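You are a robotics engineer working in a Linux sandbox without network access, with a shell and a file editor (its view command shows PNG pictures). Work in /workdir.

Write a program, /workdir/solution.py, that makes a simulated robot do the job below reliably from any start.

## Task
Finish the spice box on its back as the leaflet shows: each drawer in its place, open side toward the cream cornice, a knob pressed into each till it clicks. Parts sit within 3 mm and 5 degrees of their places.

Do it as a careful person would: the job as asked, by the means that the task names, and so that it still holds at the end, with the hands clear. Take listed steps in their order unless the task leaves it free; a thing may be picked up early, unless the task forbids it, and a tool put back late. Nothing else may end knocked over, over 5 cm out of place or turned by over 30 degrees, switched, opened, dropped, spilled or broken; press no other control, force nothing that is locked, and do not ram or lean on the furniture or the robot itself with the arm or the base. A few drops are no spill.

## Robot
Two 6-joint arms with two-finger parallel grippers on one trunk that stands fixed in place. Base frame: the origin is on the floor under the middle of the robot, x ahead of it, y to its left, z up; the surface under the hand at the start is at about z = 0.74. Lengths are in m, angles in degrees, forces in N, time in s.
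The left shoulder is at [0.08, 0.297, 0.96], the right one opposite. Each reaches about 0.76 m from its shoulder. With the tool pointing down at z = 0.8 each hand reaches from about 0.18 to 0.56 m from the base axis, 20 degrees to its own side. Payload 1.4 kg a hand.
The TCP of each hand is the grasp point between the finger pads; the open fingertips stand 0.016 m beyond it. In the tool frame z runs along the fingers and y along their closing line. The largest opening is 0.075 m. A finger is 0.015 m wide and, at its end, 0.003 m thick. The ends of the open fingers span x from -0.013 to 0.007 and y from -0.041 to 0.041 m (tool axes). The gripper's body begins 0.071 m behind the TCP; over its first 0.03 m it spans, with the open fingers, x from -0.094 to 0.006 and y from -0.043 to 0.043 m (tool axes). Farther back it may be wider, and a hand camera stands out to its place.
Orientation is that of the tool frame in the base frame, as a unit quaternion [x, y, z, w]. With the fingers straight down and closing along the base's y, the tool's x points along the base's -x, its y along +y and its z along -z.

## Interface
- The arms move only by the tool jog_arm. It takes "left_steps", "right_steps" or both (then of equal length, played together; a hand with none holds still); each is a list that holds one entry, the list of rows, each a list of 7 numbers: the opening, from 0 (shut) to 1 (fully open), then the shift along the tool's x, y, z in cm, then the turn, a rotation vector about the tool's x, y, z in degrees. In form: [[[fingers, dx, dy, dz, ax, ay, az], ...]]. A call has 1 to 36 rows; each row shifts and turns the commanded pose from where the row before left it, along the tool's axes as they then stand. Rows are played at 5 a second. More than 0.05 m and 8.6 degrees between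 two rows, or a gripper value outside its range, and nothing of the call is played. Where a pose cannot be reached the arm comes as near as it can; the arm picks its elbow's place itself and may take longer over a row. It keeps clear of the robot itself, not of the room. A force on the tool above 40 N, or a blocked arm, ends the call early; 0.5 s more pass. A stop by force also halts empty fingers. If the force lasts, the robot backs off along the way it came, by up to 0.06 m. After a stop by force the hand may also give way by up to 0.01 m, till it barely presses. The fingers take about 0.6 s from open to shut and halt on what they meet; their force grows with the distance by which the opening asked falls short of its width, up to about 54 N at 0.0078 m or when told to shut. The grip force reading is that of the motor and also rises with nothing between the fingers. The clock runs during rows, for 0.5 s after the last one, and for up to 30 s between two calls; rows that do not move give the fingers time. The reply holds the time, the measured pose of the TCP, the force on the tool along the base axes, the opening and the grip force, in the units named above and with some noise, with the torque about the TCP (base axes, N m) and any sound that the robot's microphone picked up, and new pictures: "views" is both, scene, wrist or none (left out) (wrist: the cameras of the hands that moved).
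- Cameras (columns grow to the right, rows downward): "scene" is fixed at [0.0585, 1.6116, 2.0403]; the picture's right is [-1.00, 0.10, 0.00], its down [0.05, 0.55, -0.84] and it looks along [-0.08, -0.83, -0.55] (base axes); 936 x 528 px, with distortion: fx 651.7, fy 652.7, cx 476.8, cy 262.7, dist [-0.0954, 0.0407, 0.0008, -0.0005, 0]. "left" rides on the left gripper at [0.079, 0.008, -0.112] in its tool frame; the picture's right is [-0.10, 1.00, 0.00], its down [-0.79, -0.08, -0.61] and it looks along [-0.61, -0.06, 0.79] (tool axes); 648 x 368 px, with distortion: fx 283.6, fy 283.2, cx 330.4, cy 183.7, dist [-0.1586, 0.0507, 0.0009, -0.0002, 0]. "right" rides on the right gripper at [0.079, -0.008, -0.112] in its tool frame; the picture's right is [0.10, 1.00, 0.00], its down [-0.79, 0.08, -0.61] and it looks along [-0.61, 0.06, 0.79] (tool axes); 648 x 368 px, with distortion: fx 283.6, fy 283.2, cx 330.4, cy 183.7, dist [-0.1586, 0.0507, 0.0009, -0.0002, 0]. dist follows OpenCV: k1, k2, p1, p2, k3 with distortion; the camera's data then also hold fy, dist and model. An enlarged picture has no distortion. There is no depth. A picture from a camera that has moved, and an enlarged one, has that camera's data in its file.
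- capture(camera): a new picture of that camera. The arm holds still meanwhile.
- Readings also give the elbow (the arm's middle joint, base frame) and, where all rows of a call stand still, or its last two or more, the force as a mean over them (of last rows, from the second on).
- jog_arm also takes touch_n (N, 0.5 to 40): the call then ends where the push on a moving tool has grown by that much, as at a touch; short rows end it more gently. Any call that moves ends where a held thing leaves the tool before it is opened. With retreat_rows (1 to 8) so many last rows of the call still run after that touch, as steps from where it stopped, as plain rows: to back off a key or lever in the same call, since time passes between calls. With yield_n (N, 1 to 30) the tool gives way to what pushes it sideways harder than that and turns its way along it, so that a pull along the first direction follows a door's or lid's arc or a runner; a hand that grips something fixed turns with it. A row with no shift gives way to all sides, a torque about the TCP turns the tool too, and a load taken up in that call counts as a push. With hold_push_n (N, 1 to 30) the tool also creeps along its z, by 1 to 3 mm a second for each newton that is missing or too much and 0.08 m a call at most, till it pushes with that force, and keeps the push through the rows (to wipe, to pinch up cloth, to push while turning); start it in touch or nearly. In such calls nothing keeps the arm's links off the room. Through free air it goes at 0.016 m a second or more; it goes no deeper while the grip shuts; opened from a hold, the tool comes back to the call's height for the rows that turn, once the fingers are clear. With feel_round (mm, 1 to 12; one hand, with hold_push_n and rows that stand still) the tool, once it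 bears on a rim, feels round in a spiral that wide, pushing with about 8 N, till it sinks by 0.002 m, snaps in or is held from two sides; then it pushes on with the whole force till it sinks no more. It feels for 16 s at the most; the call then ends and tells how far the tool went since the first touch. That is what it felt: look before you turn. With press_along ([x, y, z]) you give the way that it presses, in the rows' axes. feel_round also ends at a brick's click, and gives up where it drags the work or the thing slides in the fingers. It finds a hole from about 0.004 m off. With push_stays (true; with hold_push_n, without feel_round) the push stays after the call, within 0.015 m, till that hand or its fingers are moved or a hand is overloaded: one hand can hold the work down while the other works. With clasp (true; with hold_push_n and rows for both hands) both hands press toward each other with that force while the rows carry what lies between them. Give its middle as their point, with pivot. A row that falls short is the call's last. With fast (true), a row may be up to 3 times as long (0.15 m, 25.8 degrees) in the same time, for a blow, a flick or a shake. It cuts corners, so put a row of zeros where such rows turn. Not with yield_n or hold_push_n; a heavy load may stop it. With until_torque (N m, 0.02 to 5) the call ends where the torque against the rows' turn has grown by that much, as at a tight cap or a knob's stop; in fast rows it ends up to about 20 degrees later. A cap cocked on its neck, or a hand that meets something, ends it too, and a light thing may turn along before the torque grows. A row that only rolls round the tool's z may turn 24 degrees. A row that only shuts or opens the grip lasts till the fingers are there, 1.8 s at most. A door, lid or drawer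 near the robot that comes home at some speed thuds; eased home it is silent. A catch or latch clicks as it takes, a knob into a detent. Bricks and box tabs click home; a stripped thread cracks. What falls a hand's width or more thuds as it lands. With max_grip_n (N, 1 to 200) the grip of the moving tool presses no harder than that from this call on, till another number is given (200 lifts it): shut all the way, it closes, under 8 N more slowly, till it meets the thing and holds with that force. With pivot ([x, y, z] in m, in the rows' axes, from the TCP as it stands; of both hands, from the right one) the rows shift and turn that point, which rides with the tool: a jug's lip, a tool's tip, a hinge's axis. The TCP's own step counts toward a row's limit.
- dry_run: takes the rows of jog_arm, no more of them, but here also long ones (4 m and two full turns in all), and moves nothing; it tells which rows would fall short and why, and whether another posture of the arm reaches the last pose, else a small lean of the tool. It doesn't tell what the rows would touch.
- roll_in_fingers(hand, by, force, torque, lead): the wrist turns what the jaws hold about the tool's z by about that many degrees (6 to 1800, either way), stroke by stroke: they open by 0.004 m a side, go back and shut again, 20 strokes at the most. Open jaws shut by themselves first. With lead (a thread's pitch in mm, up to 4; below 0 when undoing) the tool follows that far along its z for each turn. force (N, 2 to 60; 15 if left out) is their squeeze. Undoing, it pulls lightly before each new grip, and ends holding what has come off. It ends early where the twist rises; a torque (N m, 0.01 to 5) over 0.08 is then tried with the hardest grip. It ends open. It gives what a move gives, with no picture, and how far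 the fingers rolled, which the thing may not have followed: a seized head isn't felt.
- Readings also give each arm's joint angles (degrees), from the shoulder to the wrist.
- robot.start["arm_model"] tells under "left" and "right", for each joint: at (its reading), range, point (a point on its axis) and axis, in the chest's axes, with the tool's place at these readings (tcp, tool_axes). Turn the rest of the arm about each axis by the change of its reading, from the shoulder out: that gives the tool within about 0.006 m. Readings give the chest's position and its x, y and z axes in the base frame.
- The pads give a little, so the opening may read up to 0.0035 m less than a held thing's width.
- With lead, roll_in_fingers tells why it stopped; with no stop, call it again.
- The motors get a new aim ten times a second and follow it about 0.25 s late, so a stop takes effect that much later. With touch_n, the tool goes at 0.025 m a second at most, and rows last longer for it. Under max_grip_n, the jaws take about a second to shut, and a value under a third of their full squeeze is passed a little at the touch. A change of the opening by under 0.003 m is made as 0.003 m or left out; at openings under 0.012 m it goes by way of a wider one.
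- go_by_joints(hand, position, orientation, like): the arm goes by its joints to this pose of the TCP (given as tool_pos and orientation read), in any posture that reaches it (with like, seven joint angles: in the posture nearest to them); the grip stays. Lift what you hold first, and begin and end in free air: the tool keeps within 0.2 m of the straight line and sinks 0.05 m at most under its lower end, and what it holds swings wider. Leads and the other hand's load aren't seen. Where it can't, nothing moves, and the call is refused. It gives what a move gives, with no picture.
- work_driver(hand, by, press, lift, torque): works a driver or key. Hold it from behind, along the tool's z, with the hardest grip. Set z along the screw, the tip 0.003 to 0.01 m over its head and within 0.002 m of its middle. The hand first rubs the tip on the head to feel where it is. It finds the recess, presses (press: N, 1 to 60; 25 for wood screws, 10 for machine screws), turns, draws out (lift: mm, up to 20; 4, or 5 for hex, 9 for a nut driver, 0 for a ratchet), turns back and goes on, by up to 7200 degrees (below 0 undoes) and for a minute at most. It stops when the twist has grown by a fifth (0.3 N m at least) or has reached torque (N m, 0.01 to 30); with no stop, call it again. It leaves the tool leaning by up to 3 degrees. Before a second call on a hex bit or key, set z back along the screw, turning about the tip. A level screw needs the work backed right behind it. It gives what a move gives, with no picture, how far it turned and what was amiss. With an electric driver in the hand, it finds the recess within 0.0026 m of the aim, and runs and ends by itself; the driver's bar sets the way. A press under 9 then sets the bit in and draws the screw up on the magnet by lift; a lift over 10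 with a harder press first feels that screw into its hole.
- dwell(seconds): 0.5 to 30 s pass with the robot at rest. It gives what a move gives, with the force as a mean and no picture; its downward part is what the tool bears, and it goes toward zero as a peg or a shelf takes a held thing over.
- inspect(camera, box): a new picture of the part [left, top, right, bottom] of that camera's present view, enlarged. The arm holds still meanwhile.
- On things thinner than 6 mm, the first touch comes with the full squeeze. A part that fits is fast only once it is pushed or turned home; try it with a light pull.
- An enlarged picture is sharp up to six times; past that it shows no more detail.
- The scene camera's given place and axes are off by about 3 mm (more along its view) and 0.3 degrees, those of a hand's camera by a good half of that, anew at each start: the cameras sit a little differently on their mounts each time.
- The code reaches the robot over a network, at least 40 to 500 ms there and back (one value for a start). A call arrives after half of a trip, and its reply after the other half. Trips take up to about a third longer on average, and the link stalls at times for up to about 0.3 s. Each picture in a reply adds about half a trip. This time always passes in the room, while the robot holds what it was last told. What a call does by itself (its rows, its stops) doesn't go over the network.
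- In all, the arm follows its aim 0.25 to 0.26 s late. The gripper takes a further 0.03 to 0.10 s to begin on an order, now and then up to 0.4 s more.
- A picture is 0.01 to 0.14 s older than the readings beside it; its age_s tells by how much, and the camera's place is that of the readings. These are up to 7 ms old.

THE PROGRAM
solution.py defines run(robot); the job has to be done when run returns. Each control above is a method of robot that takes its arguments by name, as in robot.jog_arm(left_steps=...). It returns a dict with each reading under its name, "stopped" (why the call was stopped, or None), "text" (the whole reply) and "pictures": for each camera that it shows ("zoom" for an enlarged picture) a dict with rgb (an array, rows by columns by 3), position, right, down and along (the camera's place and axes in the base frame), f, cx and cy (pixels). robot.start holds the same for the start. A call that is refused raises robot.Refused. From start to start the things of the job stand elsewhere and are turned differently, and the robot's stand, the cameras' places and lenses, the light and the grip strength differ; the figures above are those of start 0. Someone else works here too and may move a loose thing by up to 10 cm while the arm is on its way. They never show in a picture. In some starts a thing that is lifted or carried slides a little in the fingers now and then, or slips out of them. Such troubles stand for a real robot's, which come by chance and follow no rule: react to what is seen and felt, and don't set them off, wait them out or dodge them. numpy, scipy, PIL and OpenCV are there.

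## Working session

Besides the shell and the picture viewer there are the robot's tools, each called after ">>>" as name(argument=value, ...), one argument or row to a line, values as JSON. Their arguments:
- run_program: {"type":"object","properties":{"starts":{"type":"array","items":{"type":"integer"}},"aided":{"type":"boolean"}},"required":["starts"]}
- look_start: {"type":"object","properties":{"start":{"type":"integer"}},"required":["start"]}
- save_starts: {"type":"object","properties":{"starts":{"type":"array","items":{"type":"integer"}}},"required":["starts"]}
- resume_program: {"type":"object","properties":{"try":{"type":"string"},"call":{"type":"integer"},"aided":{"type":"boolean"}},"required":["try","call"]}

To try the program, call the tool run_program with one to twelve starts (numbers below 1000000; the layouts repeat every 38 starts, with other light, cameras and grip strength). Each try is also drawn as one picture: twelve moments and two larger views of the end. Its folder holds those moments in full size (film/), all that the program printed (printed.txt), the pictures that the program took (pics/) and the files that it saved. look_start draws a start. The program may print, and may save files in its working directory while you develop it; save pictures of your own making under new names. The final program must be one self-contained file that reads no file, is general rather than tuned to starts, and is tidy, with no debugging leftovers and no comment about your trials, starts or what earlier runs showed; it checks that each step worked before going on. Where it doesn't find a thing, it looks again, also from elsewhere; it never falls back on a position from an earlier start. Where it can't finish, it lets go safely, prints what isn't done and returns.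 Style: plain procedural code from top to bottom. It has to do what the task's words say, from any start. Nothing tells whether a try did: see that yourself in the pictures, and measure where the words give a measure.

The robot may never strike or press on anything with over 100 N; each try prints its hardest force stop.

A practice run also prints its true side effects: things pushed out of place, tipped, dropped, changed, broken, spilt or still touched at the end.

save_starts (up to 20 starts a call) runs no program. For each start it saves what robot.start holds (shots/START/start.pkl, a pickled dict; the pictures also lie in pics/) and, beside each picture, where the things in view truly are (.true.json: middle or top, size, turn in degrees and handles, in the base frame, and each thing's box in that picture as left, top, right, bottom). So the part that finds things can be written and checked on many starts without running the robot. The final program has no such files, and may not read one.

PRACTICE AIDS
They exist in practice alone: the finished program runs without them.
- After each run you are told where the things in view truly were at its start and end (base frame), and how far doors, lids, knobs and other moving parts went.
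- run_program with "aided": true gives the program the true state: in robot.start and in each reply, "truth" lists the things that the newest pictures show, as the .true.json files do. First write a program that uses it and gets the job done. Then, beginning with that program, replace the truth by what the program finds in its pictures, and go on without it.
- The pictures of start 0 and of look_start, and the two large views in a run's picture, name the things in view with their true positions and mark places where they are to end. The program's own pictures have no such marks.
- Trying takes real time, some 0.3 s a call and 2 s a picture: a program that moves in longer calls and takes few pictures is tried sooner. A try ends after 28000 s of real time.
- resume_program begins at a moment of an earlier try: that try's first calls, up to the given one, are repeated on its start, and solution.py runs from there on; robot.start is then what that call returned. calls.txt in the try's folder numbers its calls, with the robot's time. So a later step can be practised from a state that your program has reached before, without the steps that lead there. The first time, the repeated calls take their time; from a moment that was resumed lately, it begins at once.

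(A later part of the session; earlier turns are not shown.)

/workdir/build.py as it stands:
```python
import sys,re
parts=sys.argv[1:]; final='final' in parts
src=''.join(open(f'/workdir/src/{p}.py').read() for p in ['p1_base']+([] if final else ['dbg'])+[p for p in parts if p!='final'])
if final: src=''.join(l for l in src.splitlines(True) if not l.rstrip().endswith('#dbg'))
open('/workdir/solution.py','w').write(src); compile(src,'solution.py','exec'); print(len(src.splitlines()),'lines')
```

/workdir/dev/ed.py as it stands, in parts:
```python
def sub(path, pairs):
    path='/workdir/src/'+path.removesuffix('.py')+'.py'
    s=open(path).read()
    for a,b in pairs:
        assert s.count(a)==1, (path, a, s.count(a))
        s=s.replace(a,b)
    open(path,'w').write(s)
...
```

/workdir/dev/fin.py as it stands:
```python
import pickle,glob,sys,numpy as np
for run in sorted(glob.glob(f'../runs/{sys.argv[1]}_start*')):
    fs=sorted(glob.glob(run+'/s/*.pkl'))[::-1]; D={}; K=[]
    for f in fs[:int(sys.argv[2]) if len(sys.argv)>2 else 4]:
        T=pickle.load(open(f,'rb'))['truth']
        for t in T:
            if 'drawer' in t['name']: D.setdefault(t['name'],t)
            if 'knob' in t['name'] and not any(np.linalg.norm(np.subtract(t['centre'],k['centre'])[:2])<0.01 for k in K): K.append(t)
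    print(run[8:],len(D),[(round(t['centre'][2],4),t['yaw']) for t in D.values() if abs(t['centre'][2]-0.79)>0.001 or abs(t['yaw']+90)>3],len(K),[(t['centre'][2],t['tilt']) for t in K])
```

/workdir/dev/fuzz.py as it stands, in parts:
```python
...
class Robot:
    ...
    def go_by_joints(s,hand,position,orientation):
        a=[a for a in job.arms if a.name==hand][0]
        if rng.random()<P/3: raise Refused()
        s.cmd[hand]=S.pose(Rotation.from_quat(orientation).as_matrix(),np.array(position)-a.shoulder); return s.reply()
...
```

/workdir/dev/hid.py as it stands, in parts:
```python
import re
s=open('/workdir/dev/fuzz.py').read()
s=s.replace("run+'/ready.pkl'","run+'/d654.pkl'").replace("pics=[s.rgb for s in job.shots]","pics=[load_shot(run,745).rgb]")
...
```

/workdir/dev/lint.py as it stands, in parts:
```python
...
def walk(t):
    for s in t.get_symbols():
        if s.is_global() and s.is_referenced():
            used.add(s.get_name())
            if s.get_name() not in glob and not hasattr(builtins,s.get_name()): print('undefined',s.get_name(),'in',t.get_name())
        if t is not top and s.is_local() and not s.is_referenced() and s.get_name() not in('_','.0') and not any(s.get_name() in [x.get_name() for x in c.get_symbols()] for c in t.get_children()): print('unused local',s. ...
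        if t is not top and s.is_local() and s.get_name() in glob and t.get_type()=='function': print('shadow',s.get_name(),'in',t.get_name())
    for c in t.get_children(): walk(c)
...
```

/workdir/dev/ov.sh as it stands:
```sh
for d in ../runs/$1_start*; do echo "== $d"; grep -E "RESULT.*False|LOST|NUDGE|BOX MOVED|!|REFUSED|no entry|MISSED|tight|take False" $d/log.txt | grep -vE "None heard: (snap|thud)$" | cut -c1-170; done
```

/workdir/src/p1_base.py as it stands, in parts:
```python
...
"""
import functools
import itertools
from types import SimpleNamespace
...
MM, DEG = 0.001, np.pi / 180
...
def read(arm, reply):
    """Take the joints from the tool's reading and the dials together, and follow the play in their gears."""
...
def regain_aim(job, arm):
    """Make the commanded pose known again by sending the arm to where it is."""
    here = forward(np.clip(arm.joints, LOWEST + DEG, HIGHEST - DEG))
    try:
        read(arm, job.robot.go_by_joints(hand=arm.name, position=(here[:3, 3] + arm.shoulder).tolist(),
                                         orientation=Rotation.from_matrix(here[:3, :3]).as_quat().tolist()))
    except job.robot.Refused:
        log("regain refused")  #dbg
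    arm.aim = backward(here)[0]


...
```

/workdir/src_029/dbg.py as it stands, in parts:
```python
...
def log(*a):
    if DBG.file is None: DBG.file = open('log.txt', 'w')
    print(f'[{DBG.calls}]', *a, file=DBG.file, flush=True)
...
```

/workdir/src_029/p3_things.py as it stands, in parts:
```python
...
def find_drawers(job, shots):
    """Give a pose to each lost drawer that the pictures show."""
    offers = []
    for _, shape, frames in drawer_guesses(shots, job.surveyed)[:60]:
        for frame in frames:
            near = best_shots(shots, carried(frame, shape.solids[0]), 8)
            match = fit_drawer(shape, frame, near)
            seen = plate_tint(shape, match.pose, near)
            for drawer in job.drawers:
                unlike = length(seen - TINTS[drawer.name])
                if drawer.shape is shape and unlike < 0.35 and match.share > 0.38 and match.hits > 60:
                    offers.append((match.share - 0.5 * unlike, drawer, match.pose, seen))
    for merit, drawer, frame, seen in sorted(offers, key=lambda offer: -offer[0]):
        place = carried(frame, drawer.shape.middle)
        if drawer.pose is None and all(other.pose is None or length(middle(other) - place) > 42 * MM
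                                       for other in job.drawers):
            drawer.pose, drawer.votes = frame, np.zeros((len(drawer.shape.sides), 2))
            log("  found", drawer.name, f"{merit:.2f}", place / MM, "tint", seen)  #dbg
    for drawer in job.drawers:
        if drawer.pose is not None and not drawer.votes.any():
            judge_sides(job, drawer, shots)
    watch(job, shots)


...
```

```bash
cd /workdir; cat dev/ed.py; cat dev/lint.py; python3 - <<'E'
import sys; sys.path.insert(0,'/workdir/dev')
from ed import *
sub('p1_base.py',[('''    try:
        read(arm, job.robot.go_by_joints(hand=arm.name, position=(here[:3, 3] + arm.shoulder).tolist(),
                                         orientation=Rotation.from_matrix(here[:3, :3]).as_quat().tolist()))
    except job.robot.Refused:
        log("regain refused")  #dbg
''','''    with contextlib.suppress(job.robot.Refused):
        read(arm, job.robot.go_by_joints(hand=arm.name, position=(here[:3, 3] + arm.shoulder).tolist(),
                                         orientation=Rotation.from_matrix(here[:3, :3]).as_quat().tolist()))
'''),('import functools\n','import contextlib\nimport functools\n')])
E
grep -n "contextlib" src/p1_base.py; grep -l "regain refused" runs/02*/log.txt runs/02*/*/log.txt 2>/dev/null
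```

```text
def sub(path, pairs):
    path='/workdir/src/'+path.removesuffix('.py')+'.py'
    s=open(path).read()
    for a,b in pairs:
        assert s.count(a)==1, (path, a, s.count(a))
        s=s.replace(a,b)
    open(path,'w').write(s)
def func(path, name, text):
    """replace a top-level function"""
    import re
    path='/workdir/src/'+path.removesuffix('.py')+'.py'
    s=open(path).read()
    a=s.index('\ndef '+name+'(')+1
    m=re.search(r'\n\n\n(?=\S)', s[a:])
    b=a+m.start() if m else len(s.rstrip())
    s=s[:a]+text.strip('\n')+s[b:] if text.strip() else s[:a]+s[b+3:]
    open(path,'w').write(s)
import ast,sys,builtins,symtable
src=open(sys.argv[1] if len(sys.argv)>1 else '/workdir/solution.py').read()
top=symtable.symtable(src,'s','exec')
glob={s.get_name() for s in top.get_symbols() if s.is_assigned() or s.is_imported() or s.is_namespace()}
used=set()
def walk(t):
    for s in t.get_symbols():
        if s.is_global() and s.is_referenced():
            used.add(s.get_name())
            if s.get_name() not in glob and not hasattr(builtins,s.get_name()): print('undefined',s.get_name(),'in',t.get_name())
        if t is not top and s.is_local() and not s.is_referenced() and s.get_name() not in('_','.0') and not any(s.get_name() in [x.get_name() for x in c.get_symbols()] for c in t.get_children()): print('unused local',s.get_name(),'in',t.get_name())
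        if t is not top and s.is_local() and s.get_name() in glob and t.get_type()=='function': print('shadow',s.get_name(),'in',t.get_name())
    for c in t.get_children(): walk(c)
walk(top)
print('unused globals',glob-used-{s.get_name() for s in top.get_symbols() if s.is_referenced()})
tree=ast.parse(src)
defs={n.name:n for n in tree.body if isinstance(n,ast.FunctionDef)}
for n in ast.walk(tree):
    if isinstance(n,ast.Call) and isinstance(n.func,ast.Name) and n.func.id in defs:
        d=defs[n.func.id].args; 
        if any(isinstance(a,ast.Starred) for a in n.args) or d.vararg: continue
        k=len(n.args)+len(n.keywords)
        if not len(d.args)-len(d.defaults)<=k<=len(d.args): print('args',n.func.id,n.lineno)
for i,l in enumerate(src.splitlines()):
    if len(l)>120 and not l.endswith('#dbg'): print('long',i+1,len(l))
6:import contextlib
361:    with contextlib.suppress(job.robot.Refused):
```

```bash
cd /workdir; python3 build.py p2_vision p3_things p4_plan p5_work p6_run final && cp solution.py /tmp/final.py; python3 dev/lint.py /tmp/final.py; grep -n "log(\|DBG\|dump\|keep(\|trace(\|Counted\|#" /tmp/final.py | grep -v "np.log(" | cut -c1-160; python3 - <<'E'
import ast
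src=open('/tmp/final.py').read(); t=ast.parse(src)
for f in ast.walk(t):
    if isinstance(f,ast.FunctionDef):
        st={n.id for n in ast.walk(f) if isinstance(n,ast.Name) and isinstance(n.ctx,ast.Store)}|{a.arg for a in f.args.args}
        ld={n.id for n in ast.walk(f) if isinstance(n,ast.Name) and isinstance(n.ctx,ast.Load)}
        un=st-ld-{'_'}
        if un: print(f.name,un)
# attributes stored but never loaded
st={n.attr for n in ast.walk(t) if isinstance(n,ast.Attribute) and isinstance(n.ctx,ast.Store)}
st|={k.arg for n in ast.walk(t) if isinstance(n,ast.Call) and getattr(n.func,'id','')=='SimpleNamespace' for k in n.keywords if k.arg}
ld={n.attr for n in ast.walk(t) if isinstance(n,ast.Attribute) and isinstance(n.ctx,ast.Load)}
print('attrs never read',st-ld)
E
```

```text
2274 lines
unused local step in lattice
unused local back in error_slopes
unused local opening in hand_parts
unused local side in hand_parts
unused local ring in rectangle
unused local points in best_shots
unused local merit in find_drawers
unused local frame in side_grids
unused local y in side_grids
unused local z in side_grids
unused local grid in odd_spots
unused local inward in find_leaflet
unused local points in find_leaflet
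unused local tool in square_grasps
unused local spins in goals_for
unused local arm in plan_move
unused local eye in lambda
unused local eye in lambda
unused local thing in get_ready
unused globals {'run'}
19:# The work: sizes of the parts, and the cell that the leaflet gives to each drawer.
32:# The arms: joint ranges, the wrist's place in the tool frame, and how far each joint trails and jumps.
43:# Under a light pull a joint gives by these shares of it: at once, and over five seconds.
50:# An arm's errors: joint offsets, sag per N m, gear play, the stand's place and the camera's seat.
60:# ---------------------------------------------------------------- poses
130:# ---------------------------------------------------------------- the arm's geometry and its errors
224:# ---------------------------------------------------------------- the hand's shape and what is in its way
319:# ---------------------------------------------------------------- moving an arm
511:# ---------------------------------------------------------------- pictures and edges
692:# ---------------------------------------------------------------- finding the box and learning the arms' errors
717:    blur = 3 * np.sqrt(np.trace(doubt[3:, 3:])) / length(shot.pose[:3, 3]) * shot.focus[0] / shot.grain
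838:        doubt = np.trace(camera_doubt(arm, postures)[:, 3:, 3:], axis1=1, axis2=2)
866:# ---------------------------------------------------------------- finding the drawers
897:# The tints of the fronts and of bare wood (red against green, green against blue), less that of the board.
1123:# ---------------------------------------------------------------- finding the knobs and the leaflet
1308:# ---------------------------------------------------------------- choosing an arm, a grasp and a way
1526:# ---------------------------------------------------------------- looking for things
1693:# ---------------------------------------------------------------- taking and setting down
1905:# ---------------------------------------------------------------- the drawers
2091:# ---------------------------------------------------------------- the knobs
2176:# ---------------------------------------------------------------- the job
find_drawers {'merit'}
attrs never read set()
```

```bash
cd /workdir; python3 - <<'E'
import sys; sys.path.insert(0,'/workdir/dev')
from ed import *
sub('p3_things.py',[('''offers.append((match.share - 0.5 * unlike, drawer, match.pose, seen))
    for merit, drawer, frame, seen in sorted''','''offers.append((match.share - 0.5 * unlike, drawer, match.pose))
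    for _, drawer, frame in sorted'''),
('''log("  found", drawer.name, f"{merit:.2f}", place / MM, "tint", seen)''','''log("  found", drawer.name, f"{_:.2f}", place / MM)''')])
E
bash b.sh p6_run; python3 dev/lint.py | grep -v "unused local"; rm -rf src_030; cp -r src src_030
```

```text
2356 lines
unused globals {'run', 'undump'}
long 525 166
```

>>> run_program(
  starts=[76,40,41,80,43,45,47,49],
  aided=true,
)

```text
start 76: the program ran to its end; ended at 2191 s after 839 calls; force stops 0; side effects: none; picture: runs/030_start76/film.png
truly, at the start (base frame, m): blue spice drawer middle [0.513, -0.213, 0.784], turned 69.0 degrees; teal spice drawer middle [0.48, 0.268, 0.784], turned -45.0 degrees; green spice drawer middle [0.368, -0.373, 0.784], turned 26.0 degrees; yellow spice drawer middle [0.573, 0.351, 0.784], turned -43.0 degrees; purple spice drawer middle [0.556, -0.333, 0.784], turned -22.0 degrees; orange spice drawer middle [0.443, 0.402, 0.78], turned -66.0 degrees; cream spice drawer middle [0.362, 0.286, 0.784], turned 87.0 degrees; wooden peg knob middle [0.428, 0.194, 0.758], turned 61.0 degrees; wooden peg knob middle [0.341, -0.087, 0.758], turned -117.0 degrees; wooden peg knob middle [0.373, 0.158, 0.758], turned 23.0 degrees; wooden peg knob middle [0.326, -0.127, 0.758], turned -146.0 degrees; wooden peg knob middle [0.698, -0.023, 0.749], turned -167.0 degrees; wooden peg knob middle [0.556, 0.118, 0.758], turned -82.0 degrees; wooden peg knob middle [0.63, -0.239, 0.758], turned -8.0 degrees; spice box work board middle [0.485, -0.028, 0.75], turned -90.0 degrees; spice box middle [0.528, -0.028, 0.791], turned -90.0 degrees
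truly, at the end (base frame, m): blue spice drawer middle [0.542, 0.055, 0.79], turned -90.0 degrees; teal spice drawer middle [0.543, 0.0, 0.79], turned -90.0 degrees; green spice drawer middle [0.543, -0.054, 0.79], turned -90.0 degrees; yellow spice drawer middle [0.542, -0.109, 0.79], turned -90.0 degrees; purple spice drawer middle [0.488, 0.046, 0.79], turned -90.0 degrees; orange spice drawer middle [0.487, -0.027, 0.79], turned -90.0 degrees; cream spice drawer middle [0.488, -0.101, 0.79], turned -90.0 degrees; wooden peg knob middle [0.543, -0.054, 0.831], turned 136.0 degrees; wooden peg knob middle [0.487, -0.027, 0.831], turned -152.0 degrees; wooden peg knob middle [0.543, 0.0, 0.831], turned -135.0 degrees; wooden peg knob middle [0.488, 0.046, 0.831], turned -129.0 degrees; wooden peg knob middle [0.671, -0.002, 0.749], turned 121.0 degrees; wooden peg knob middle [0.542, 0.055, 0.831], turned 178.0 degrees; wooden peg knob middle [0.542, -0.109, 0.831], turned -87.0 degrees
Not done: the cream drawer has no knob.
839 2190.9 429 MB 157 s cpu

start 40: the program ran to its end; ended at 2308 s after 851 calls; force stops 0; side effects: none; picture: runs/030_start40/film.png
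truly, at the start (base frame, m): blue spice drawer middle [0.423, -0.378, 0.784], turned 137.0 degrees; teal spice drawer middle [0.526, 0.136, 0.784], turned 101.0 degrees; green spice drawer middle [0.373, -0.261, 0.784], turned -179.0 degrees; yellow spice drawer middle [0.543, 0.274, 0.784], turned -47.0 degrees; purple spice drawer middle [0.307, -0.366, 0.784], turned 2.0 degrees; orange spice drawer middle [0.393, 0.294, 0.784], turned 146.0 degrees; cream spice drawer middle [0.454, 0.405, 0.78], turned 125.0 degrees; wooden peg knob middle [0.508, 0.388, 0.756], turned 56.0 degrees; wooden peg knob middle [0.377, -0.208, 0.758], turned 138.0 degrees; wooden peg knob middle [0.293, 0.127, 0.758], turned 106.0 degrees; wooden peg knob middle [0.425, -0.233, 0.758], turned -136.0 degrees; wooden peg knob middle [0.495, -0.192, 0.758], turned -42.0 degrees; wooden peg knob middle [0.482, -0.342, 0.758], turned -100.0 degrees; wooden peg knob middle [0.422, 0.136, 0.758], turned 43.0 degrees; spice box middle [0.478, -0.028, 0.791], turned -90.0 degrees; spice box work board middle [0.435, -0.028, 0.75], turned -90.0 degrees
truly, at the end (base frame, m): blue spice drawer middle [0.492, 0.054, 0.79], turned -90.0 degrees; teal spice drawer middle [0.491, -0.002, 0.79], turned -90.0 degrees; green spice drawer middle [0.491, -0.057, 0.79], turned -90.0 degrees; yellow spice drawer middle [0.491, -0.112, 0.79], turned -90.0 degrees; purple spice drawer middle [0.436, 0.044, 0.79], turned -90.0 degrees; orange spice drawer middle [0.437, -0.029, 0.79], turned -90.0 degrees; cream spice drawer middle [0.435, -0.102, 0.79], turned -91.0 degrees; wooden peg knob middle [0.491, -0.112, 0.831], turned -27.0 degrees; wooden peg knob middle [0.435, -0.102, 0.831], turned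 -147.0 degrees; wooden peg knob middle [0.491, -0.002, 0.831], turned -147.0 degrees; wooden peg knob middle [0.492, 0.054, 0.831], turned -152.0 degrees; wooden peg knob middle [0.491, -0.057, 0.831], turned -145.0 degrees; wooden peg knob middle [0.436, 0.044, 0.831], turned 67.0 degrees
851 2307.5 421 MB 158 s cpu

start 41: the program ran to its end; ended at 2049 s after 725 calls; force stops 0; side effects: none; picture: runs/030_start41/film.png
truly, at the start (base frame, m): blue spice drawer middle [0.527, -0.257, 0.784], turned 33.0 degrees; teal spice drawer middle [0.428, 0.352, 0.775], turned 70.0 degrees; green spice drawer middle [0.35, -0.41, 0.784], turned 29.0 degrees; yellow spice drawer middle [0.475, 0.251, 0.784], turned 16.0 degrees; purple spice drawer middle [0.319, -0.318, 0.784], turned 132.0 degrees; orange spice drawer middle [0.573, 0.21, 0.784], turned -80.0 degrees; cream spice drawer middle [0.519, 0.125, 0.784], turned -176.0 degrees; wooden peg knob middle [0.489, 0.34, 0.749], turned 110.0 degrees; wooden peg knob middle [0.446, -0.253, 0.758], turned -121.0 degrees; wooden peg knob middle [0.341, 0.13, 0.758], turned 96.0 degrees; wooden peg knob middle [0.452, 0.122, 0.758], turned -121.0 degrees; wooden peg knob middle [0.289, 0.157, 0.758], turned -90.0 degrees; wooden peg knob middle [0.484, -0.334, 0.758], turned -24.0 degrees; wooden peg knob middle [0.505, -0.419, 0.758], turned -142.0 degrees; spice box work board middle [0.435, -0.078, 0.75], turned -90.0 degrees; spice box middle [0.478, -0.078, 0.791], turned -90.0 degrees
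truly, at the end (base frame, m): blue spice drawer middle [0.492, 0.005, 0.79], turned -90.0 degrees; teal spice drawer middle [0.493, -0.05, 0.79], turned -90.0 degrees; green spice drawer middle [0.492, -0.106, 0.79], turned -90.0 degrees; yellow spice drawer middle [0.492, -0.161, 0.79], turned -90.0 degrees; purple spice drawer middle [0.437, -0.005, 0.79], turned -90.0 degrees; orange spice drawer middle [0.437, -0.078, 0.79], turned -90.0 degrees; cream spice drawer middle [0.437, -0.151, 0.79], turned -90.0 degrees; wooden peg knob middle [0.492, 0.005, 0.831], turned -81.0 degrees; wooden peg knob middle [0.437, -0.151, 0.831], turned -164.0 degrees; wooden peg knob middle [0.437, -0.078, 0.831], turned 141.0 degrees; wooden peg knob middle [0.493, -0.05, 0.831], turned 147.0 degrees; wooden peg knob middle [0.437, -0.005, 0.831], turned -140.0 degrees; wooden peg knob middle [0.492, -0.106, 0.831], turned -135.0 degrees; wooden peg knob middle [0.492, -0.161, 0.831], turned -146.0 degrees
725 2048.6 421 MB 151 s cpu

start 80: the program ran to its end; ended at 1568 s after 681 calls; force stops 1, the hardest at 40 N; side effects: none; picture: runs/030_start80/film.png
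truly, at the start (base frame, m): blue spice drawer middle [0.389, -0.541, 0.784], turned -146.0 degrees; teal spice drawer middle [0.462, 0.024, 0.784], turned -155.0 degrees; green spice drawer middle [0.33, -0.438, 0.784], turned 35.0 degrees; yellow spice drawer middle [0.218, 0.201, 0.784], turned 117.0 degrees; purple spice drawer middle [0.419, -0.46, 0.784], turned 162.0 degrees; orange spice drawer middle [0.406, 0.176, 0.784], turned 75.0 degrees; cream spice drawer middle [0.225, 0.067, 0.784], turned -90.0 degrees; wooden peg knob middle [0.31, 0.158, 0.758], turned -136.0 degrees; wooden peg knob middle [0.355, 0.027, 0.758], turned 123.0 degrees; wooden peg knob middle [0.493, -0.091, 0.758], turned 43.0 degrees; wooden peg knob middle [0.185, -0.349, 0.758], turned -168.0 degrees; wooden peg knob middle [0.265, -0.145, 0.758], turned 93.0 degrees; wooden peg knob middle [0.233, -0.401, 0.758], turned -175.0 degrees; wooden peg knob middle [0.189, -0.298, 0.758], turned 120.0 degrees; spice box middle [0.378, -0.178, 0.791], turned -90.0 degrees; spice box work board middle [0.335, -0.178, 0.75], turned -90.0 degrees
truly, at the end (base frame, m): blue spice drawer middle [0.392, -0.096, 0.79], turned -90.0 degrees; teal spice drawer middle [0.391, -0.151, 0.79], turned -90.0 degrees; green spice drawer middle [0.391, -0.205, 0.79], turned -90.0 degrees; yellow spice drawer middle [0.391, -0.26, 0.79], turned -90.0 degrees; purple spice drawer middle [0.337, -0.105, 0.79], turned -90.0 degrees; orange spice drawer middle [0.336, -0.178, 0.79], turned -90.0 degrees; cream spice drawer middle [0.336, -0.25, 0.79], turned -90.0 degrees; wooden peg knob middle [0.392, -0.096, 0.831], turned 122.0 degrees; wooden peg knob middle [0.336, -0.25, 0.831], turned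 -75.0 degrees; wooden peg knob middle [0.391, -0.26, 0.831], turned -75.0 degrees; wooden peg knob middle [0.337, -0.105, 0.831], turned -156.0 degrees; wooden peg knob middle [0.391, -0.205, 0.831], turned 129.0 degrees; wooden peg knob middle [0.391, -0.151, 0.831], turned -165.0 degrees; wooden peg knob middle [0.336, -0.178, 0.831], turned -134.0 degrees
681 1568.4 432 MB 173 s cpu

start 43: the program ran to its end; ended at 2018 s after 729 calls; force stops 0; side effects: none; picture: runs/030_start43/film.png
truly, at the start (base frame, m): blue spice drawer middle [0.267, -0.396, 0.784], turned -14.0 degrees; teal spice drawer middle [0.543, 0.012, 0.784], turned -46.0 degrees; green spice drawer middle [0.489, -0.468, 0.784], turned 120.0 degrees; yellow spice drawer middle [0.468, 0.269, 0.763], turned 15.0 degrees; purple spice drawer middle [0.405, -0.389, 0.784], turned 24.0 degrees; orange spice drawer middle [0.512, 0.124, 0.784], turned 90.0 degrees; cream spice drawer middle [0.337, 0.105, 0.784], turned 104.0 degrees; wooden peg knob middle [0.384, -0.019, 0.758], turned -90.0 degrees; wooden peg knob middle [0.234, 0.16, 0.758], turned -94.0 degrees; wooden peg knob middle [0.224, -0.104, 0.758], turned -81.0 degrees; wooden peg knob middle [0.386, -0.448, 0.758], turned 0.0 degrees; wooden peg knob middle [0.387, -0.328, 0.758], turned 65.0 degrees; wooden peg knob middle [0.368, -0.505, 0.758], turned 170.0 degrees; wooden peg knob middle [0.238, -0.479, 0.758], turned 68.0 degrees; spice box middle [0.428, -0.178, 0.791], turned -90.0 degrees; spice box work board middle [0.385, -0.178, 0.75], turned -90.0 degrees
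truly, at the end (base frame, m): blue spice drawer middle [0.442, -0.096, 0.79], turned -90.0 degrees; teal spice drawer middle [0.442, -0.151, 0.79], turned -90.0 degrees; green spice drawer middle [0.442, -0.206, 0.79], turned -90.0 degrees; yellow spice drawer middle [0.442, -0.261, 0.79], turned -90.0 degrees; purple spice drawer middle [0.387, -0.105, 0.79], turned -90.0 degrees; orange spice drawer middle [0.387, -0.178, 0.79], turned -90.0 degrees; cream spice drawer middle [0.387, -0.251, 0.79], turned -90.0 degrees; wooden peg knob middle [0.442, -0.151, 0.831], turned 143.0 degrees; wooden peg knob middle [0.387, -0.105, 0.831], turned 125.0 degrees; wooden peg knob middle [0.387, -0.251, 0.831], turned -159.0 degrees; wooden peg knob middle [0.442, -0.261, 0.831], turned -176.0 degrees; wooden peg knob middle [0.442, -0.206, 0.831], turned -177.0 degrees; wooden peg knob middle [0.442, -0.096, 0.831], turned -146.0 degrees; wooden peg knob middle [0.387, -0.178, 0.831], turned -140.0 degrees; spice box middle [0.428, -0.178, 0.791], turned -90.0 degrees
729 2018.2 424 MB 179 s cpu

start 45: the program ran to its end; ended at 1947 s after 798 calls; force stops 0; side effects: none; picture: runs/030_start45/film.png
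truly, at the start (base frame, m): blue spice drawer middle [0.529, -0.349, 0.784], turned -175.0 degrees; teal spice drawer middle [0.553, 0.17, 0.784], turned 150.0 degrees; green spice drawer middle [0.471, -0.541, 0.784], turned -78.0 degrees; yellow spice drawer middle [0.408, 0.255, 0.775], turned 179.0 degrees; purple spice drawer middle [0.326, -0.466, 0.784], turned 66.0 degrees; orange spice drawer middle [0.423, 0.119, 0.784], turned -27.0 degrees; cream spice drawer middle [0.29, 0.18, 0.784], turned 97.0 degrees; wooden peg knob middle [0.466, 0.23, 0.752], turned 106.0 degrees; wooden peg knob middle [0.31, 0.066, 0.758], turned 86.0 degrees; wooden peg knob middle [0.524, -0.023, 0.758], turned -68.0 degrees; wooden peg knob middle [0.303, 0.01, 0.758], turned 107.0 degrees; wooden peg knob middle [0.292, -0.06, 0.758], turned 109.0 degrees; wooden peg knob middle [0.291, -0.1, 0.76], turned 155.0 degrees; wooden peg knob middle [0.359, -0.105, 0.758], turned 151.0 degrees; spice box middle [0.478, -0.178, 0.791], turned -90.0 degrees; spice box work board middle [0.435, -0.178, 0.75], turned -90.0 degrees
truly, at the end (base frame, m): blue spice drawer middle [0.492, -0.096, 0.79], turned -90.0 degrees; teal spice drawer middle [0.492, -0.151, 0.79], turned -90.0 degrees; green spice drawer middle [0.492, -0.206, 0.79], turned -90.0 degrees; yellow spice drawer middle [0.492, -0.26, 0.79], turned -90.0 degrees; purple spice drawer middle [0.436, -0.105, 0.79], turned -90.0 degrees; orange spice drawer middle [0.436, -0.178, 0.79], turned -90.0 degrees; cream spice drawer middle [0.437, -0.251, 0.79], turned -90.0 degrees; wooden peg knob middle [0.492, -0.096, 0.831], turned 124.0 degrees; wooden peg knob middle [0.436, -0.105, 0.831], turned 132.0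 degrees; wooden peg knob middle [0.492, -0.151, 0.831], turned 141.0 degrees; wooden peg knob middle [0.492, -0.26, 0.831], turned -177.0 degrees; wooden peg knob middle [0.436, -0.178, 0.831], turned 141.0 degrees; wooden peg knob middle [0.437, -0.251, 0.831], turned -172.0 degrees; wooden peg knob middle [0.492, -0.206, 0.831], turned -142.0 degrees
798 1946.6 453 MB 167 s cpu

start 47: the program ran to its end; ended at 1766 s after 731 calls; force stops 0; side effects: none; picture: runs/030_start47/film.png
truly, at the start (base frame, m): blue spice drawer middle [0.273, -0.409, 0.784], turned -174.0 degrees; teal spice drawer middle [0.36, 0.146, 0.784], turned 38.0 degrees; green spice drawer middle [0.361, -0.443, 0.784], turned 76.0 degrees; yellow spice drawer middle [0.519, 0.262, 0.784], turned -127.0 degrees; purple spice drawer middle [0.528, -0.331, 0.784], turned 77.0 degrees; orange spice drawer middle [0.406, 0.299, 0.784], turned 128.0 degrees; cream spice drawer middle [0.256, 0.283, 0.784], turned 80.0 degrees; wooden peg knob middle [0.258, 0.114, 0.758], turned -63.0 degrees; wooden peg knob middle [0.543, 0.155, 0.758], turned -1.0 degrees; wooden peg knob middle [0.373, -0.276, 0.758], turned -50.0 degrees; wooden peg knob middle [0.236, -0.124, 0.758], turned -149.0 degrees; wooden peg knob middle [0.359, -0.34, 0.758], turned -57.0 degrees; wooden peg knob middle [0.542, -0.108, 0.758], turned -81.0 degrees; wooden peg knob middle [0.481, -0.261, 0.758], turned 70.0 degrees; spice box middle [0.428, -0.078, 0.791], turned -90.0 degrees; spice box work board middle [0.385, -0.078, 0.75], turned -90.0 degrees
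truly, at the end (base frame, m): blue spice drawer middle [0.441, 0.004, 0.79], turned -90.0 degrees; teal spice drawer middle [0.441, -0.051, 0.79], turned -90.0 degrees; green spice drawer middle [0.441, -0.106, 0.79], turned -90.0 degrees; yellow spice drawer middle [0.441, -0.161, 0.79], turned -90.0 degrees; purple spice drawer middle [0.385, -0.005, 0.79], turned -90.0 degrees; orange spice drawer middle [0.386, -0.079, 0.79], turned -90.0 degrees; cream spice drawer middle [0.386, -0.152, 0.79], turned -90.0 degrees; wooden peg knob middle [0.385, -0.005, 0.831], turned 124.0 degrees; wooden peg knob middle [0.441, -0.051, 0.831], turned 111.0 degrees; wooden peg knob middle [0.441, -0.161, 0.831], turned -87.0 degrees; wooden peg knob middle [0.386, -0.079, 0.831], turned -142.0 degrees; wooden peg knob middle [0.386, -0.152, 0.831], turned -147.0 degrees; wooden peg knob middle [0.441, 0.004, 0.831], turned -134.0 degrees; wooden peg knob middle [0.441, -0.106, 0.831], turned -165.0 degrees
731 1766.3 424 MB 155 s cpu

start 49: the program ran to its end; ended at 1904 s after 678 calls; force stops 0; side effects: none; picture: runs/030_start49/film.png
truly, at the start (base frame, m): blue spice drawer middle [0.329, -0.268, 0.784], turned -14.0 degrees; teal spice drawer middle [0.269, 0.232, 0.784], turned 116.0 degrees; green spice drawer middle [0.356, -0.39, 0.784], turned 81.0 degrees; yellow spice drawer middle [0.355, 0.264, 0.784], turned 16.0 degrees; purple spice drawer middle [0.254, -0.394, 0.784], turned 47.0 degrees; orange spice drawer middle [0.425, 0.239, 0.784], turned 85.0 degrees; cream spice drawer middle [0.477, 0.389, 0.781], turned -94.0 degrees; wooden peg knob middle [0.305, -0.082, 0.758], turned -11.0 degrees; wooden peg knob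 middle [0.336, 0.179, 0.758], turned -74.0 degrees; wooden peg knob middle [0.419, 0.151, 0.758], turned -12.0 degrees; wooden peg knob middle [0.469, 0.137, 0.758], turned 14.0 degrees; wooden peg knob middle [0.542, 0.076, 0.758], turned 106.0 degrees; wooden peg knob middle [0.441, -0.326, 0.758], turned -173.0 degrees; wooden peg knob middle [0.497, -0.336, 0.758], turned 17.0 degrees; spice box middle [0.428, -0.028, 0.791], turned -90.0 degrees; spice box work board middle [0.385, -0.028, 0.75], turned -90.0 degrees
truly, at the end (base frame, m): blue spice drawer middle [0.442, 0.054, 0.79], turned -90.0 degrees; teal spice drawer middle [0.442, 0.0, 0.79], turned -90.0 degrees; green spice drawer middle [0.441, -0.056, 0.79], turned -90.0 degrees; yellow spice drawer middle [0.441, -0.11, 0.79], turned -90.0 degrees; purple spice drawer middle [0.386, 0.046, 0.79], turned -90.0 degrees; orange spice drawer middle [0.386, -0.027, 0.79], turned -90.0 degrees; cream spice drawer middle [0.386, -0.101, 0.79], turned -90.0 degrees; wooden peg knob middle [0.386, -0.101, 0.831], turned 124.0 degrees; wooden peg knob middle [0.386, -0.027, 0.831], turned 142.0 degrees; wooden peg knob middle [0.386, 0.046, 0.831], turned 80.0 degrees; wooden peg knob middle [0.441, -0.056, 0.831], turned 125.0 degrees; wooden peg knob middle [0.441, -0.11, 0.831], turned 124.0 degrees; wooden peg knob middle [0.442, 0.0, 0.831], turned -147.0 degrees; wooden peg knob middle [0.442, 0.054, 0.831], turned -140.0 degrees
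678 1904.0 424 MB 154 s cpu
```

```bash
cd /workdir/dev; bash ov.sh 030 2>&1 | cut -c1-170 | head -90; python3 fin.py 030 6
```

```text
== ../runs/030_start40
[389] NUDGE knob left [ 63.61 414.56 -70.33] [ 13.61 414.56 -70.33] [ 0.19 -0.13 -0.97]
[402] NUDGE knob left [ 40.42 420.92 -69.96] [ -9.58 420.92 -69.96] [ 0.28  0.03 -0.96]
[416] NUDGE knob left [-40.51 420.54 -70.39] [  9.49 420.54 -70.39] [ 0.61  0.39 -0.69]
== ../runs/030_start41
[250]   LOST purple
== ../runs/030_start43
[197]   LOST yellow
[242]   LOST yellow
== ../runs/030_start45
[669]   take False 41.300000000000004 [-0.31  0.17 -0.28 -0.39  1.24 -6.39]
== ../runs/030_start47
[116]   take False 60.0 [ 1.49 -0.26 -0.97 -2.64 -4.66 -3.08]
== ../runs/030_start49
== ../runs/030_start76
[328]   BOX MOVED [ 0.    0.   -0.15 -2.44  0.7  -0.  ]
[342]   BOX MOVED [-0.   -0.    0.19  1.83 -2.23  0.  ]
[418]   LOST knob
[420]   LOST knob
[428] RESULT knob False 1095.6
[594]   tight route 0.028378714658319953 0.00662128534168005
[675]   BOX MOVED [0.   0.   0.48 0.46 3.2  0.  ]
[701]   BOX MOVED [-0.    0.   -0.78  1.56 -3.75  0.  ]
[836] RESULT knob False 2176.5
[838] RESULT knob False 2182.4
== ../runs/030_start80
[481]    ! right stopped in row 7 (right hand): the force on the tool passed its limit at 40 N (the readings are from after the stop); the commanded pose is now the measu
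[482]   take False 32.300000000000004 [ 0.02  0.01 -0.13 -0.9   0.47 -2.16]
[491]   tight route 0.030960219297558073 0.004039780702441931
030_start40 7 [] 7 [(0.831, 0), (0.831, 0), (0.831, 0), (0.831, 0), (0.831, 0), (0.831, 0), (0.831, 0)]
030_start41 7 [] 7 [(0.831, 0), (0.831, 0), (0.831, 0), (0.831, 0), (0.831, 0), (0.831, 0), (0.831, 0)]
030_start43 7 [] 7 [(0.831, 0), (0.831, 0), (0.831, 0), (0.831, 0), (0.831, 0), (0.831, 0), (0.831, 0)]
030_start45 7 [] 7 [(0.831, 0), (0.831, 0), (0.831, 0), (0.831, 0), (0.831, 0), (0.831, 0), (0.831, 0)]
030_start47 7 [] 7 [(0.831, 0), (0.831, 0), (0.831, 0), (0.831, 0), (0.831, 0), (0.831, 0), (0.831, 0)]
030_start49 7 [] 7 [(0.831, 0), (0.831, 0), (0.831, 0), (0.831, 0), (0.831, 0), (0.831, 0), (0.831, 0)]
030_start76 7 [] 7 [(0.831, 0), (0.831, 0), (0.831, 0), (0.831, 0), (0.749, 76), (0.831, 0), (0.831, 0)]
030_start80 7 [] 7 [(0.831, 0), (0.831, 0), (0.831, 0), (0.831, 0), (0.831, 0), (0.831, 0), (0.831, 0)]
```

```bash
cd /workdir; grep -n "RESULT\|MOVE\|NUDGE\|LOST\|spot\|leaflet\| see \| take\|!" runs/030_start76/log.txt | awk -F'[][]' '$2>380' | cut -c1-200 | head -120
```

```text
242:[399] RESULT cream True 1007.4
244:[399] MOVE knob right cost 6.11 to None [182.63  -5.35 -73.47] [-122.64 -278.54  -65.4 ] tilt 48.0 49.0 False 1007.4
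245:[403]   see knob zoom 2.4 hits 82 share 0.94 [ 0.9  -1.78 -0.   -1.11  1.87  1.47] [180.92  -7.22 -74.15]
249:[414]   take True 0.0 [ 0.2  -0.22 -0.03 -1.35 -0.39 -0.87]
250:[416] MOVE knob right cost 5.90 to None [180.71  -7.57 -73.82] [-122.66 -250.85  -65.4 ] tilt 47.0 47.0 False 1067.8
251:[418]   see knob zoom 2.7 hits 14 share 0.16 [-2.03 -1.46  0.01 -0.31  0.29  0.04] [180.43  -7.71 -74.11]
252:[418]   LOST knob
253:[420]   see knob zoom 5.0 hits 23 share 0.17 [ 45.22  15.54  18.42   4.87   8.6  -12.66] [170.8    4.96 -72.16]
254:[420]   LOST knob
258:[426]    spot [ 110. -206.  -66.] 0.126 0.91 64 [ 107.93 -206.55  -63.33] [-0.53  0.14  0.84]
259:[426]    spot [156.  32. -75.] 0.109 0.65 246 [156.88  34.94 -73.31] [0.01 0.96 0.28]
260:[426]    spot [ 28.5 -83.5  10. ] 0.100 0.44 49 [  41.04 -105.61   14.03] [-0.75 -0.51  0.42]
261:[426]    spot [-28.5  -2.   10. ] 0.100 0.34 43 [-21.46 -10.47  21.06] [ 0.31 -0.51  0.8 ]
262:[428]   see knob zoom 4.5 hits 110 share 0.88 [ 0.07 -1.34  0.01 -5.19  0.56  0.69] [157.47  37.06 -78.09]
264:[428] RESULT knob False 1095.6
266:[428] MOVE knob right cost 2.30 to yellow [ 108.43 -206.89  -65.06] [ 27.5 -82.5  14.5] tilt 22.0 57.0 True 1095.6
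267:[430]   see knob zoom 2.8 hits 74 share 0.88 [-1.86 -1.61  0.02  0.18  0.51 -1.49] [ 109.9  -207.45  -65.26]
271:[441]   take True 18.9 [-0.12  0.01  0.   -0.56  1.7  -0.83]
326:[545]   see knob zoom 2.0 hits 54 share 0.83 [-5.53  3.54 -0.01  2.19 -1.42 -5.53] [  75.24 -223.21  -64.61]
328:[545] MOVE knob right cost 1.83 to yellow [  75.01 -223.21  -64.47] [ 27.5 -82.5  14.5] tilt 24.0 52.0 True 1376.4
329:[547]   see knob zoom 3.2 hits 67 share 0.82 [ 0.64 -0.83 -0.   -0.54  0.81  0.65] [  74.35 -222.32  -64.84]
333:[555]   take True 19.2 [ 0.04 -0.22  0.26 -0.9  -0.22 -0.83]
342:[570]   see knob zoom 4.5 hits 65 share 1.00 [ 3.19  0.51 -0.   -1.06 -0.24  2.48] [ 26.44 -82.74  16.98]
346:[577]    ! right None heard: snap
348:[581]   see knob zoom 2.7 hits 73 share 0.89 [ 0.26 -0.02 -0.   -1.46 -0.42  1.39] [ 26.04 -82.92  15.89]
350:[581] RESULT knob True 1471.0
352:[581] MOVE knob left cost 1.55 to blue [ 44.49 152.29 -64.66] [27.5 82.5 14.5] tilt 22.0 58.0 True 1471.0
353:[585]   see knob zoom 3.9 hits 112 share 0.84 [ 0.58  0.58 -0.   -1.59  1.13  2.41] [ 46.68 154.26 -65.62]
357:[593]   take True 19.2 [ 0.15 -0.06  0.19  1.15 -0.04 -1.04]
367:[611]   see knob zoom 3.1 hits 67 share 1.00 [ 0.23 -1.54 -0.   -1.29  0.04  2.49] [26.21 82.54 16.99]
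371:[620]    ! left None heard: snap
373:[624]   see knob zoom 2.8 hits 73 share 0.86 [ 0.7   0.31  0.   -0.6  -0.48  0.95] [26.9  82.02 15.45]
375:[624] RESULT knob True 1596.8
377:[624] MOVE knob left cost 2.04 to None [-87.18 212.17 -66.42] [-150.85  330.67  -65.4 ] tilt 12.0 13.0 True 1596.8
378:[626]   see knob zoom 3.0 hits 111 share 0.82 [ 0.26  4.35  0.01  1.23 -1.2  -0.22] [-86.01 212.73 -65.27]
382:[634]   take True 19.2 [ 0.23  0.14  0.36 -0.57  0.42  0.42]
386:[644]   see knob zoom 1.7 hits 112 share 0.81 [-0.86  0.14 -0.    0.04 -0.07 -0.1 ] [-153.74  331.11  -65.38]
388:[644] MOVE knob left cost 1.01 to green [-153.86  331.21  -65.14] [ 27.5 -27.5  14.5] tilt 30.0 46.0 True 1643.5
389:[646]   see knob zoom 2.9 hits 124 share 0.90 [0.25 0.66 0.   2.3  0.69 0.37] [-154.43  330.78  -62.82]
393:[653]   take True 19.2 [ 0.17  0.29 -0.09  0.96 -0.13 -0.75]
402:[670]   see knob zoom 3.4 hits 65 share 1.00 [-2.75 -2.38 -0.01 -1.35 -0.8   2.14] [ 26.15 -28.3   16.64]
405:[675]   BOX MOVED [0.   0.   0.48 0.46 3.2  0.  ]
407:[682]    ! right None heard: snap
409:[686]   see knob zoom 2.6 hits 74 share 0.90 [ 0.37 -0.22 -0.   -0.17  2.95  0.84] [ 27.33 -24.55  15.34]
411:[686] RESULT knob True 1760.6
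413:[686] MOVE knob right cost 1.65 to teal [-152.66  187.52  -65.15] [27.5 27.5 14.5] tilt 30.0 45.0 True 1760.6
414:[688]   see knob zoom 3.8 hits 119 share 0.86 [ 0.03 -1.52 -0.   -0.54  0.41  0.59] [-153.3   188.04  -65.53]
418:[698]   take True 19.2 [ 0.28  0.18  0.29  0.86 -0.87 -0.67]
420:[701]   BOX MOVED [-0.    0.   -0.78  1.56 -3.75  0.  ]
428:[718]   see knob zoom 3.4 hits 67 share 1.00 [-0.35 -2.31 -0.    2.3  -2.16  2.27] [29.8  25.34 16.77]
432:[725]    ! right None heard: snap
434:[729]   see knob zoom 2.5 hits 75 share 0.87 [ 0.66 -0.35 -0.    1.63 -1.77  1.08] [29.13 25.73 15.58]
436:[729] RESULT knob True 1886.1
438:[729] MOVE knob right cost 3.26 to None [-174.5   -51.48  -65.53] [-122.3  -333.83  -65.4 ] tilt 4.0 5.0 False 1886.1
439:[731]   see knob zoom 3.3 hits 120 share 0.87 [-0.93  3.54  0.02  1.44 -1.16  0.96] [-175.74  -50.99  -63.93]
443:[742]   take True 30.0 [ 0.03  0.07 -0.03  0.1   0.19 -0.91]
446:[750]   see knob zoom 2.0 hits 104 share 0.77 [ 0.27 -0.08 -0.    1.51  1.52  2.98] [-121.34 -332.77  -63.22]
448:[750] MOVE knob right cost 1.27 to orange [-121.49 -332.7   -62.95] [-27.5   0.   14.5] tilt 30.0 46.0 True 1948.2
449:[752]   see knob zoom 3.1 hits 117 share 0.87 [-0.13 -0.96  0.   -1.04 -1.2  -1.23] [-123.   -332.92  -64.26]
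453:[760]   take True 19.2 [-0.21 -0.13  0.07  0.9  -0.   -0.73]
462:[777]   see knob zoom 2.8 hits 67 share 0.94 [ 0.63  1.68 -0.   -0.08 -1.03  2.33] [-27.58  -1.03  16.83]
466:[786]    ! right None heard: snap
468:[790]   see knob zoom 3.5 hits 75 share 0.94 [ 0.63 -0.17  0.    1.41 -1.5  -0.96] [-26.09  -1.5   13.54]
470:[790] RESULT knob True 2056.5
472:[790] MOVE knob right cost 1.64 to purple [-185.04  -92.96  -65.29] [-27.5   73.33  14.5 ] tilt 27.0 52.0 True 2056.5
473:[792]   see knob zoom 3.2 hits 101 share 0.74 [ 0.02  0.29  0.    0.34 -1.53 -1.27] [-186.97  -93.57  -65.26]
477:[801]   take True 19.2 [-0.   -0.1   0.09  0.68 -0.58 -0.57]
486:[821]   see knob zoom 3.0 hits 70 share 1.00 [-0.04  0.33 -0.    0.12 -1.72  1.42] [-27.38  71.61  15.92]
490:[830]    ! right None heard: snap
492:[834]   see knob zoom 2.6 hits 80 share 0.93 [ 0.25 -0.4  -0.    0.54 -1.17  1.36] [-26.96  72.16  15.86]
494:[834] RESULT knob True 2170.8
496:[836]   see knob zoom 4.1 hits 128 share 0.93 [-1.23 -3.08  0.03 -0.24  0.13 -1.  ] [159.53  34.62 -77.91]
498:[836] RESULT knob False 2176.5
500:[838]   see knob zoom 3.7 hits 120 share 0.94 [ 0.21  0.09 -0.11  1.79 -3.03  3.16] [156.19  36.84 -74.2 ]
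502:[838] RESULT knob False 2182.4
```

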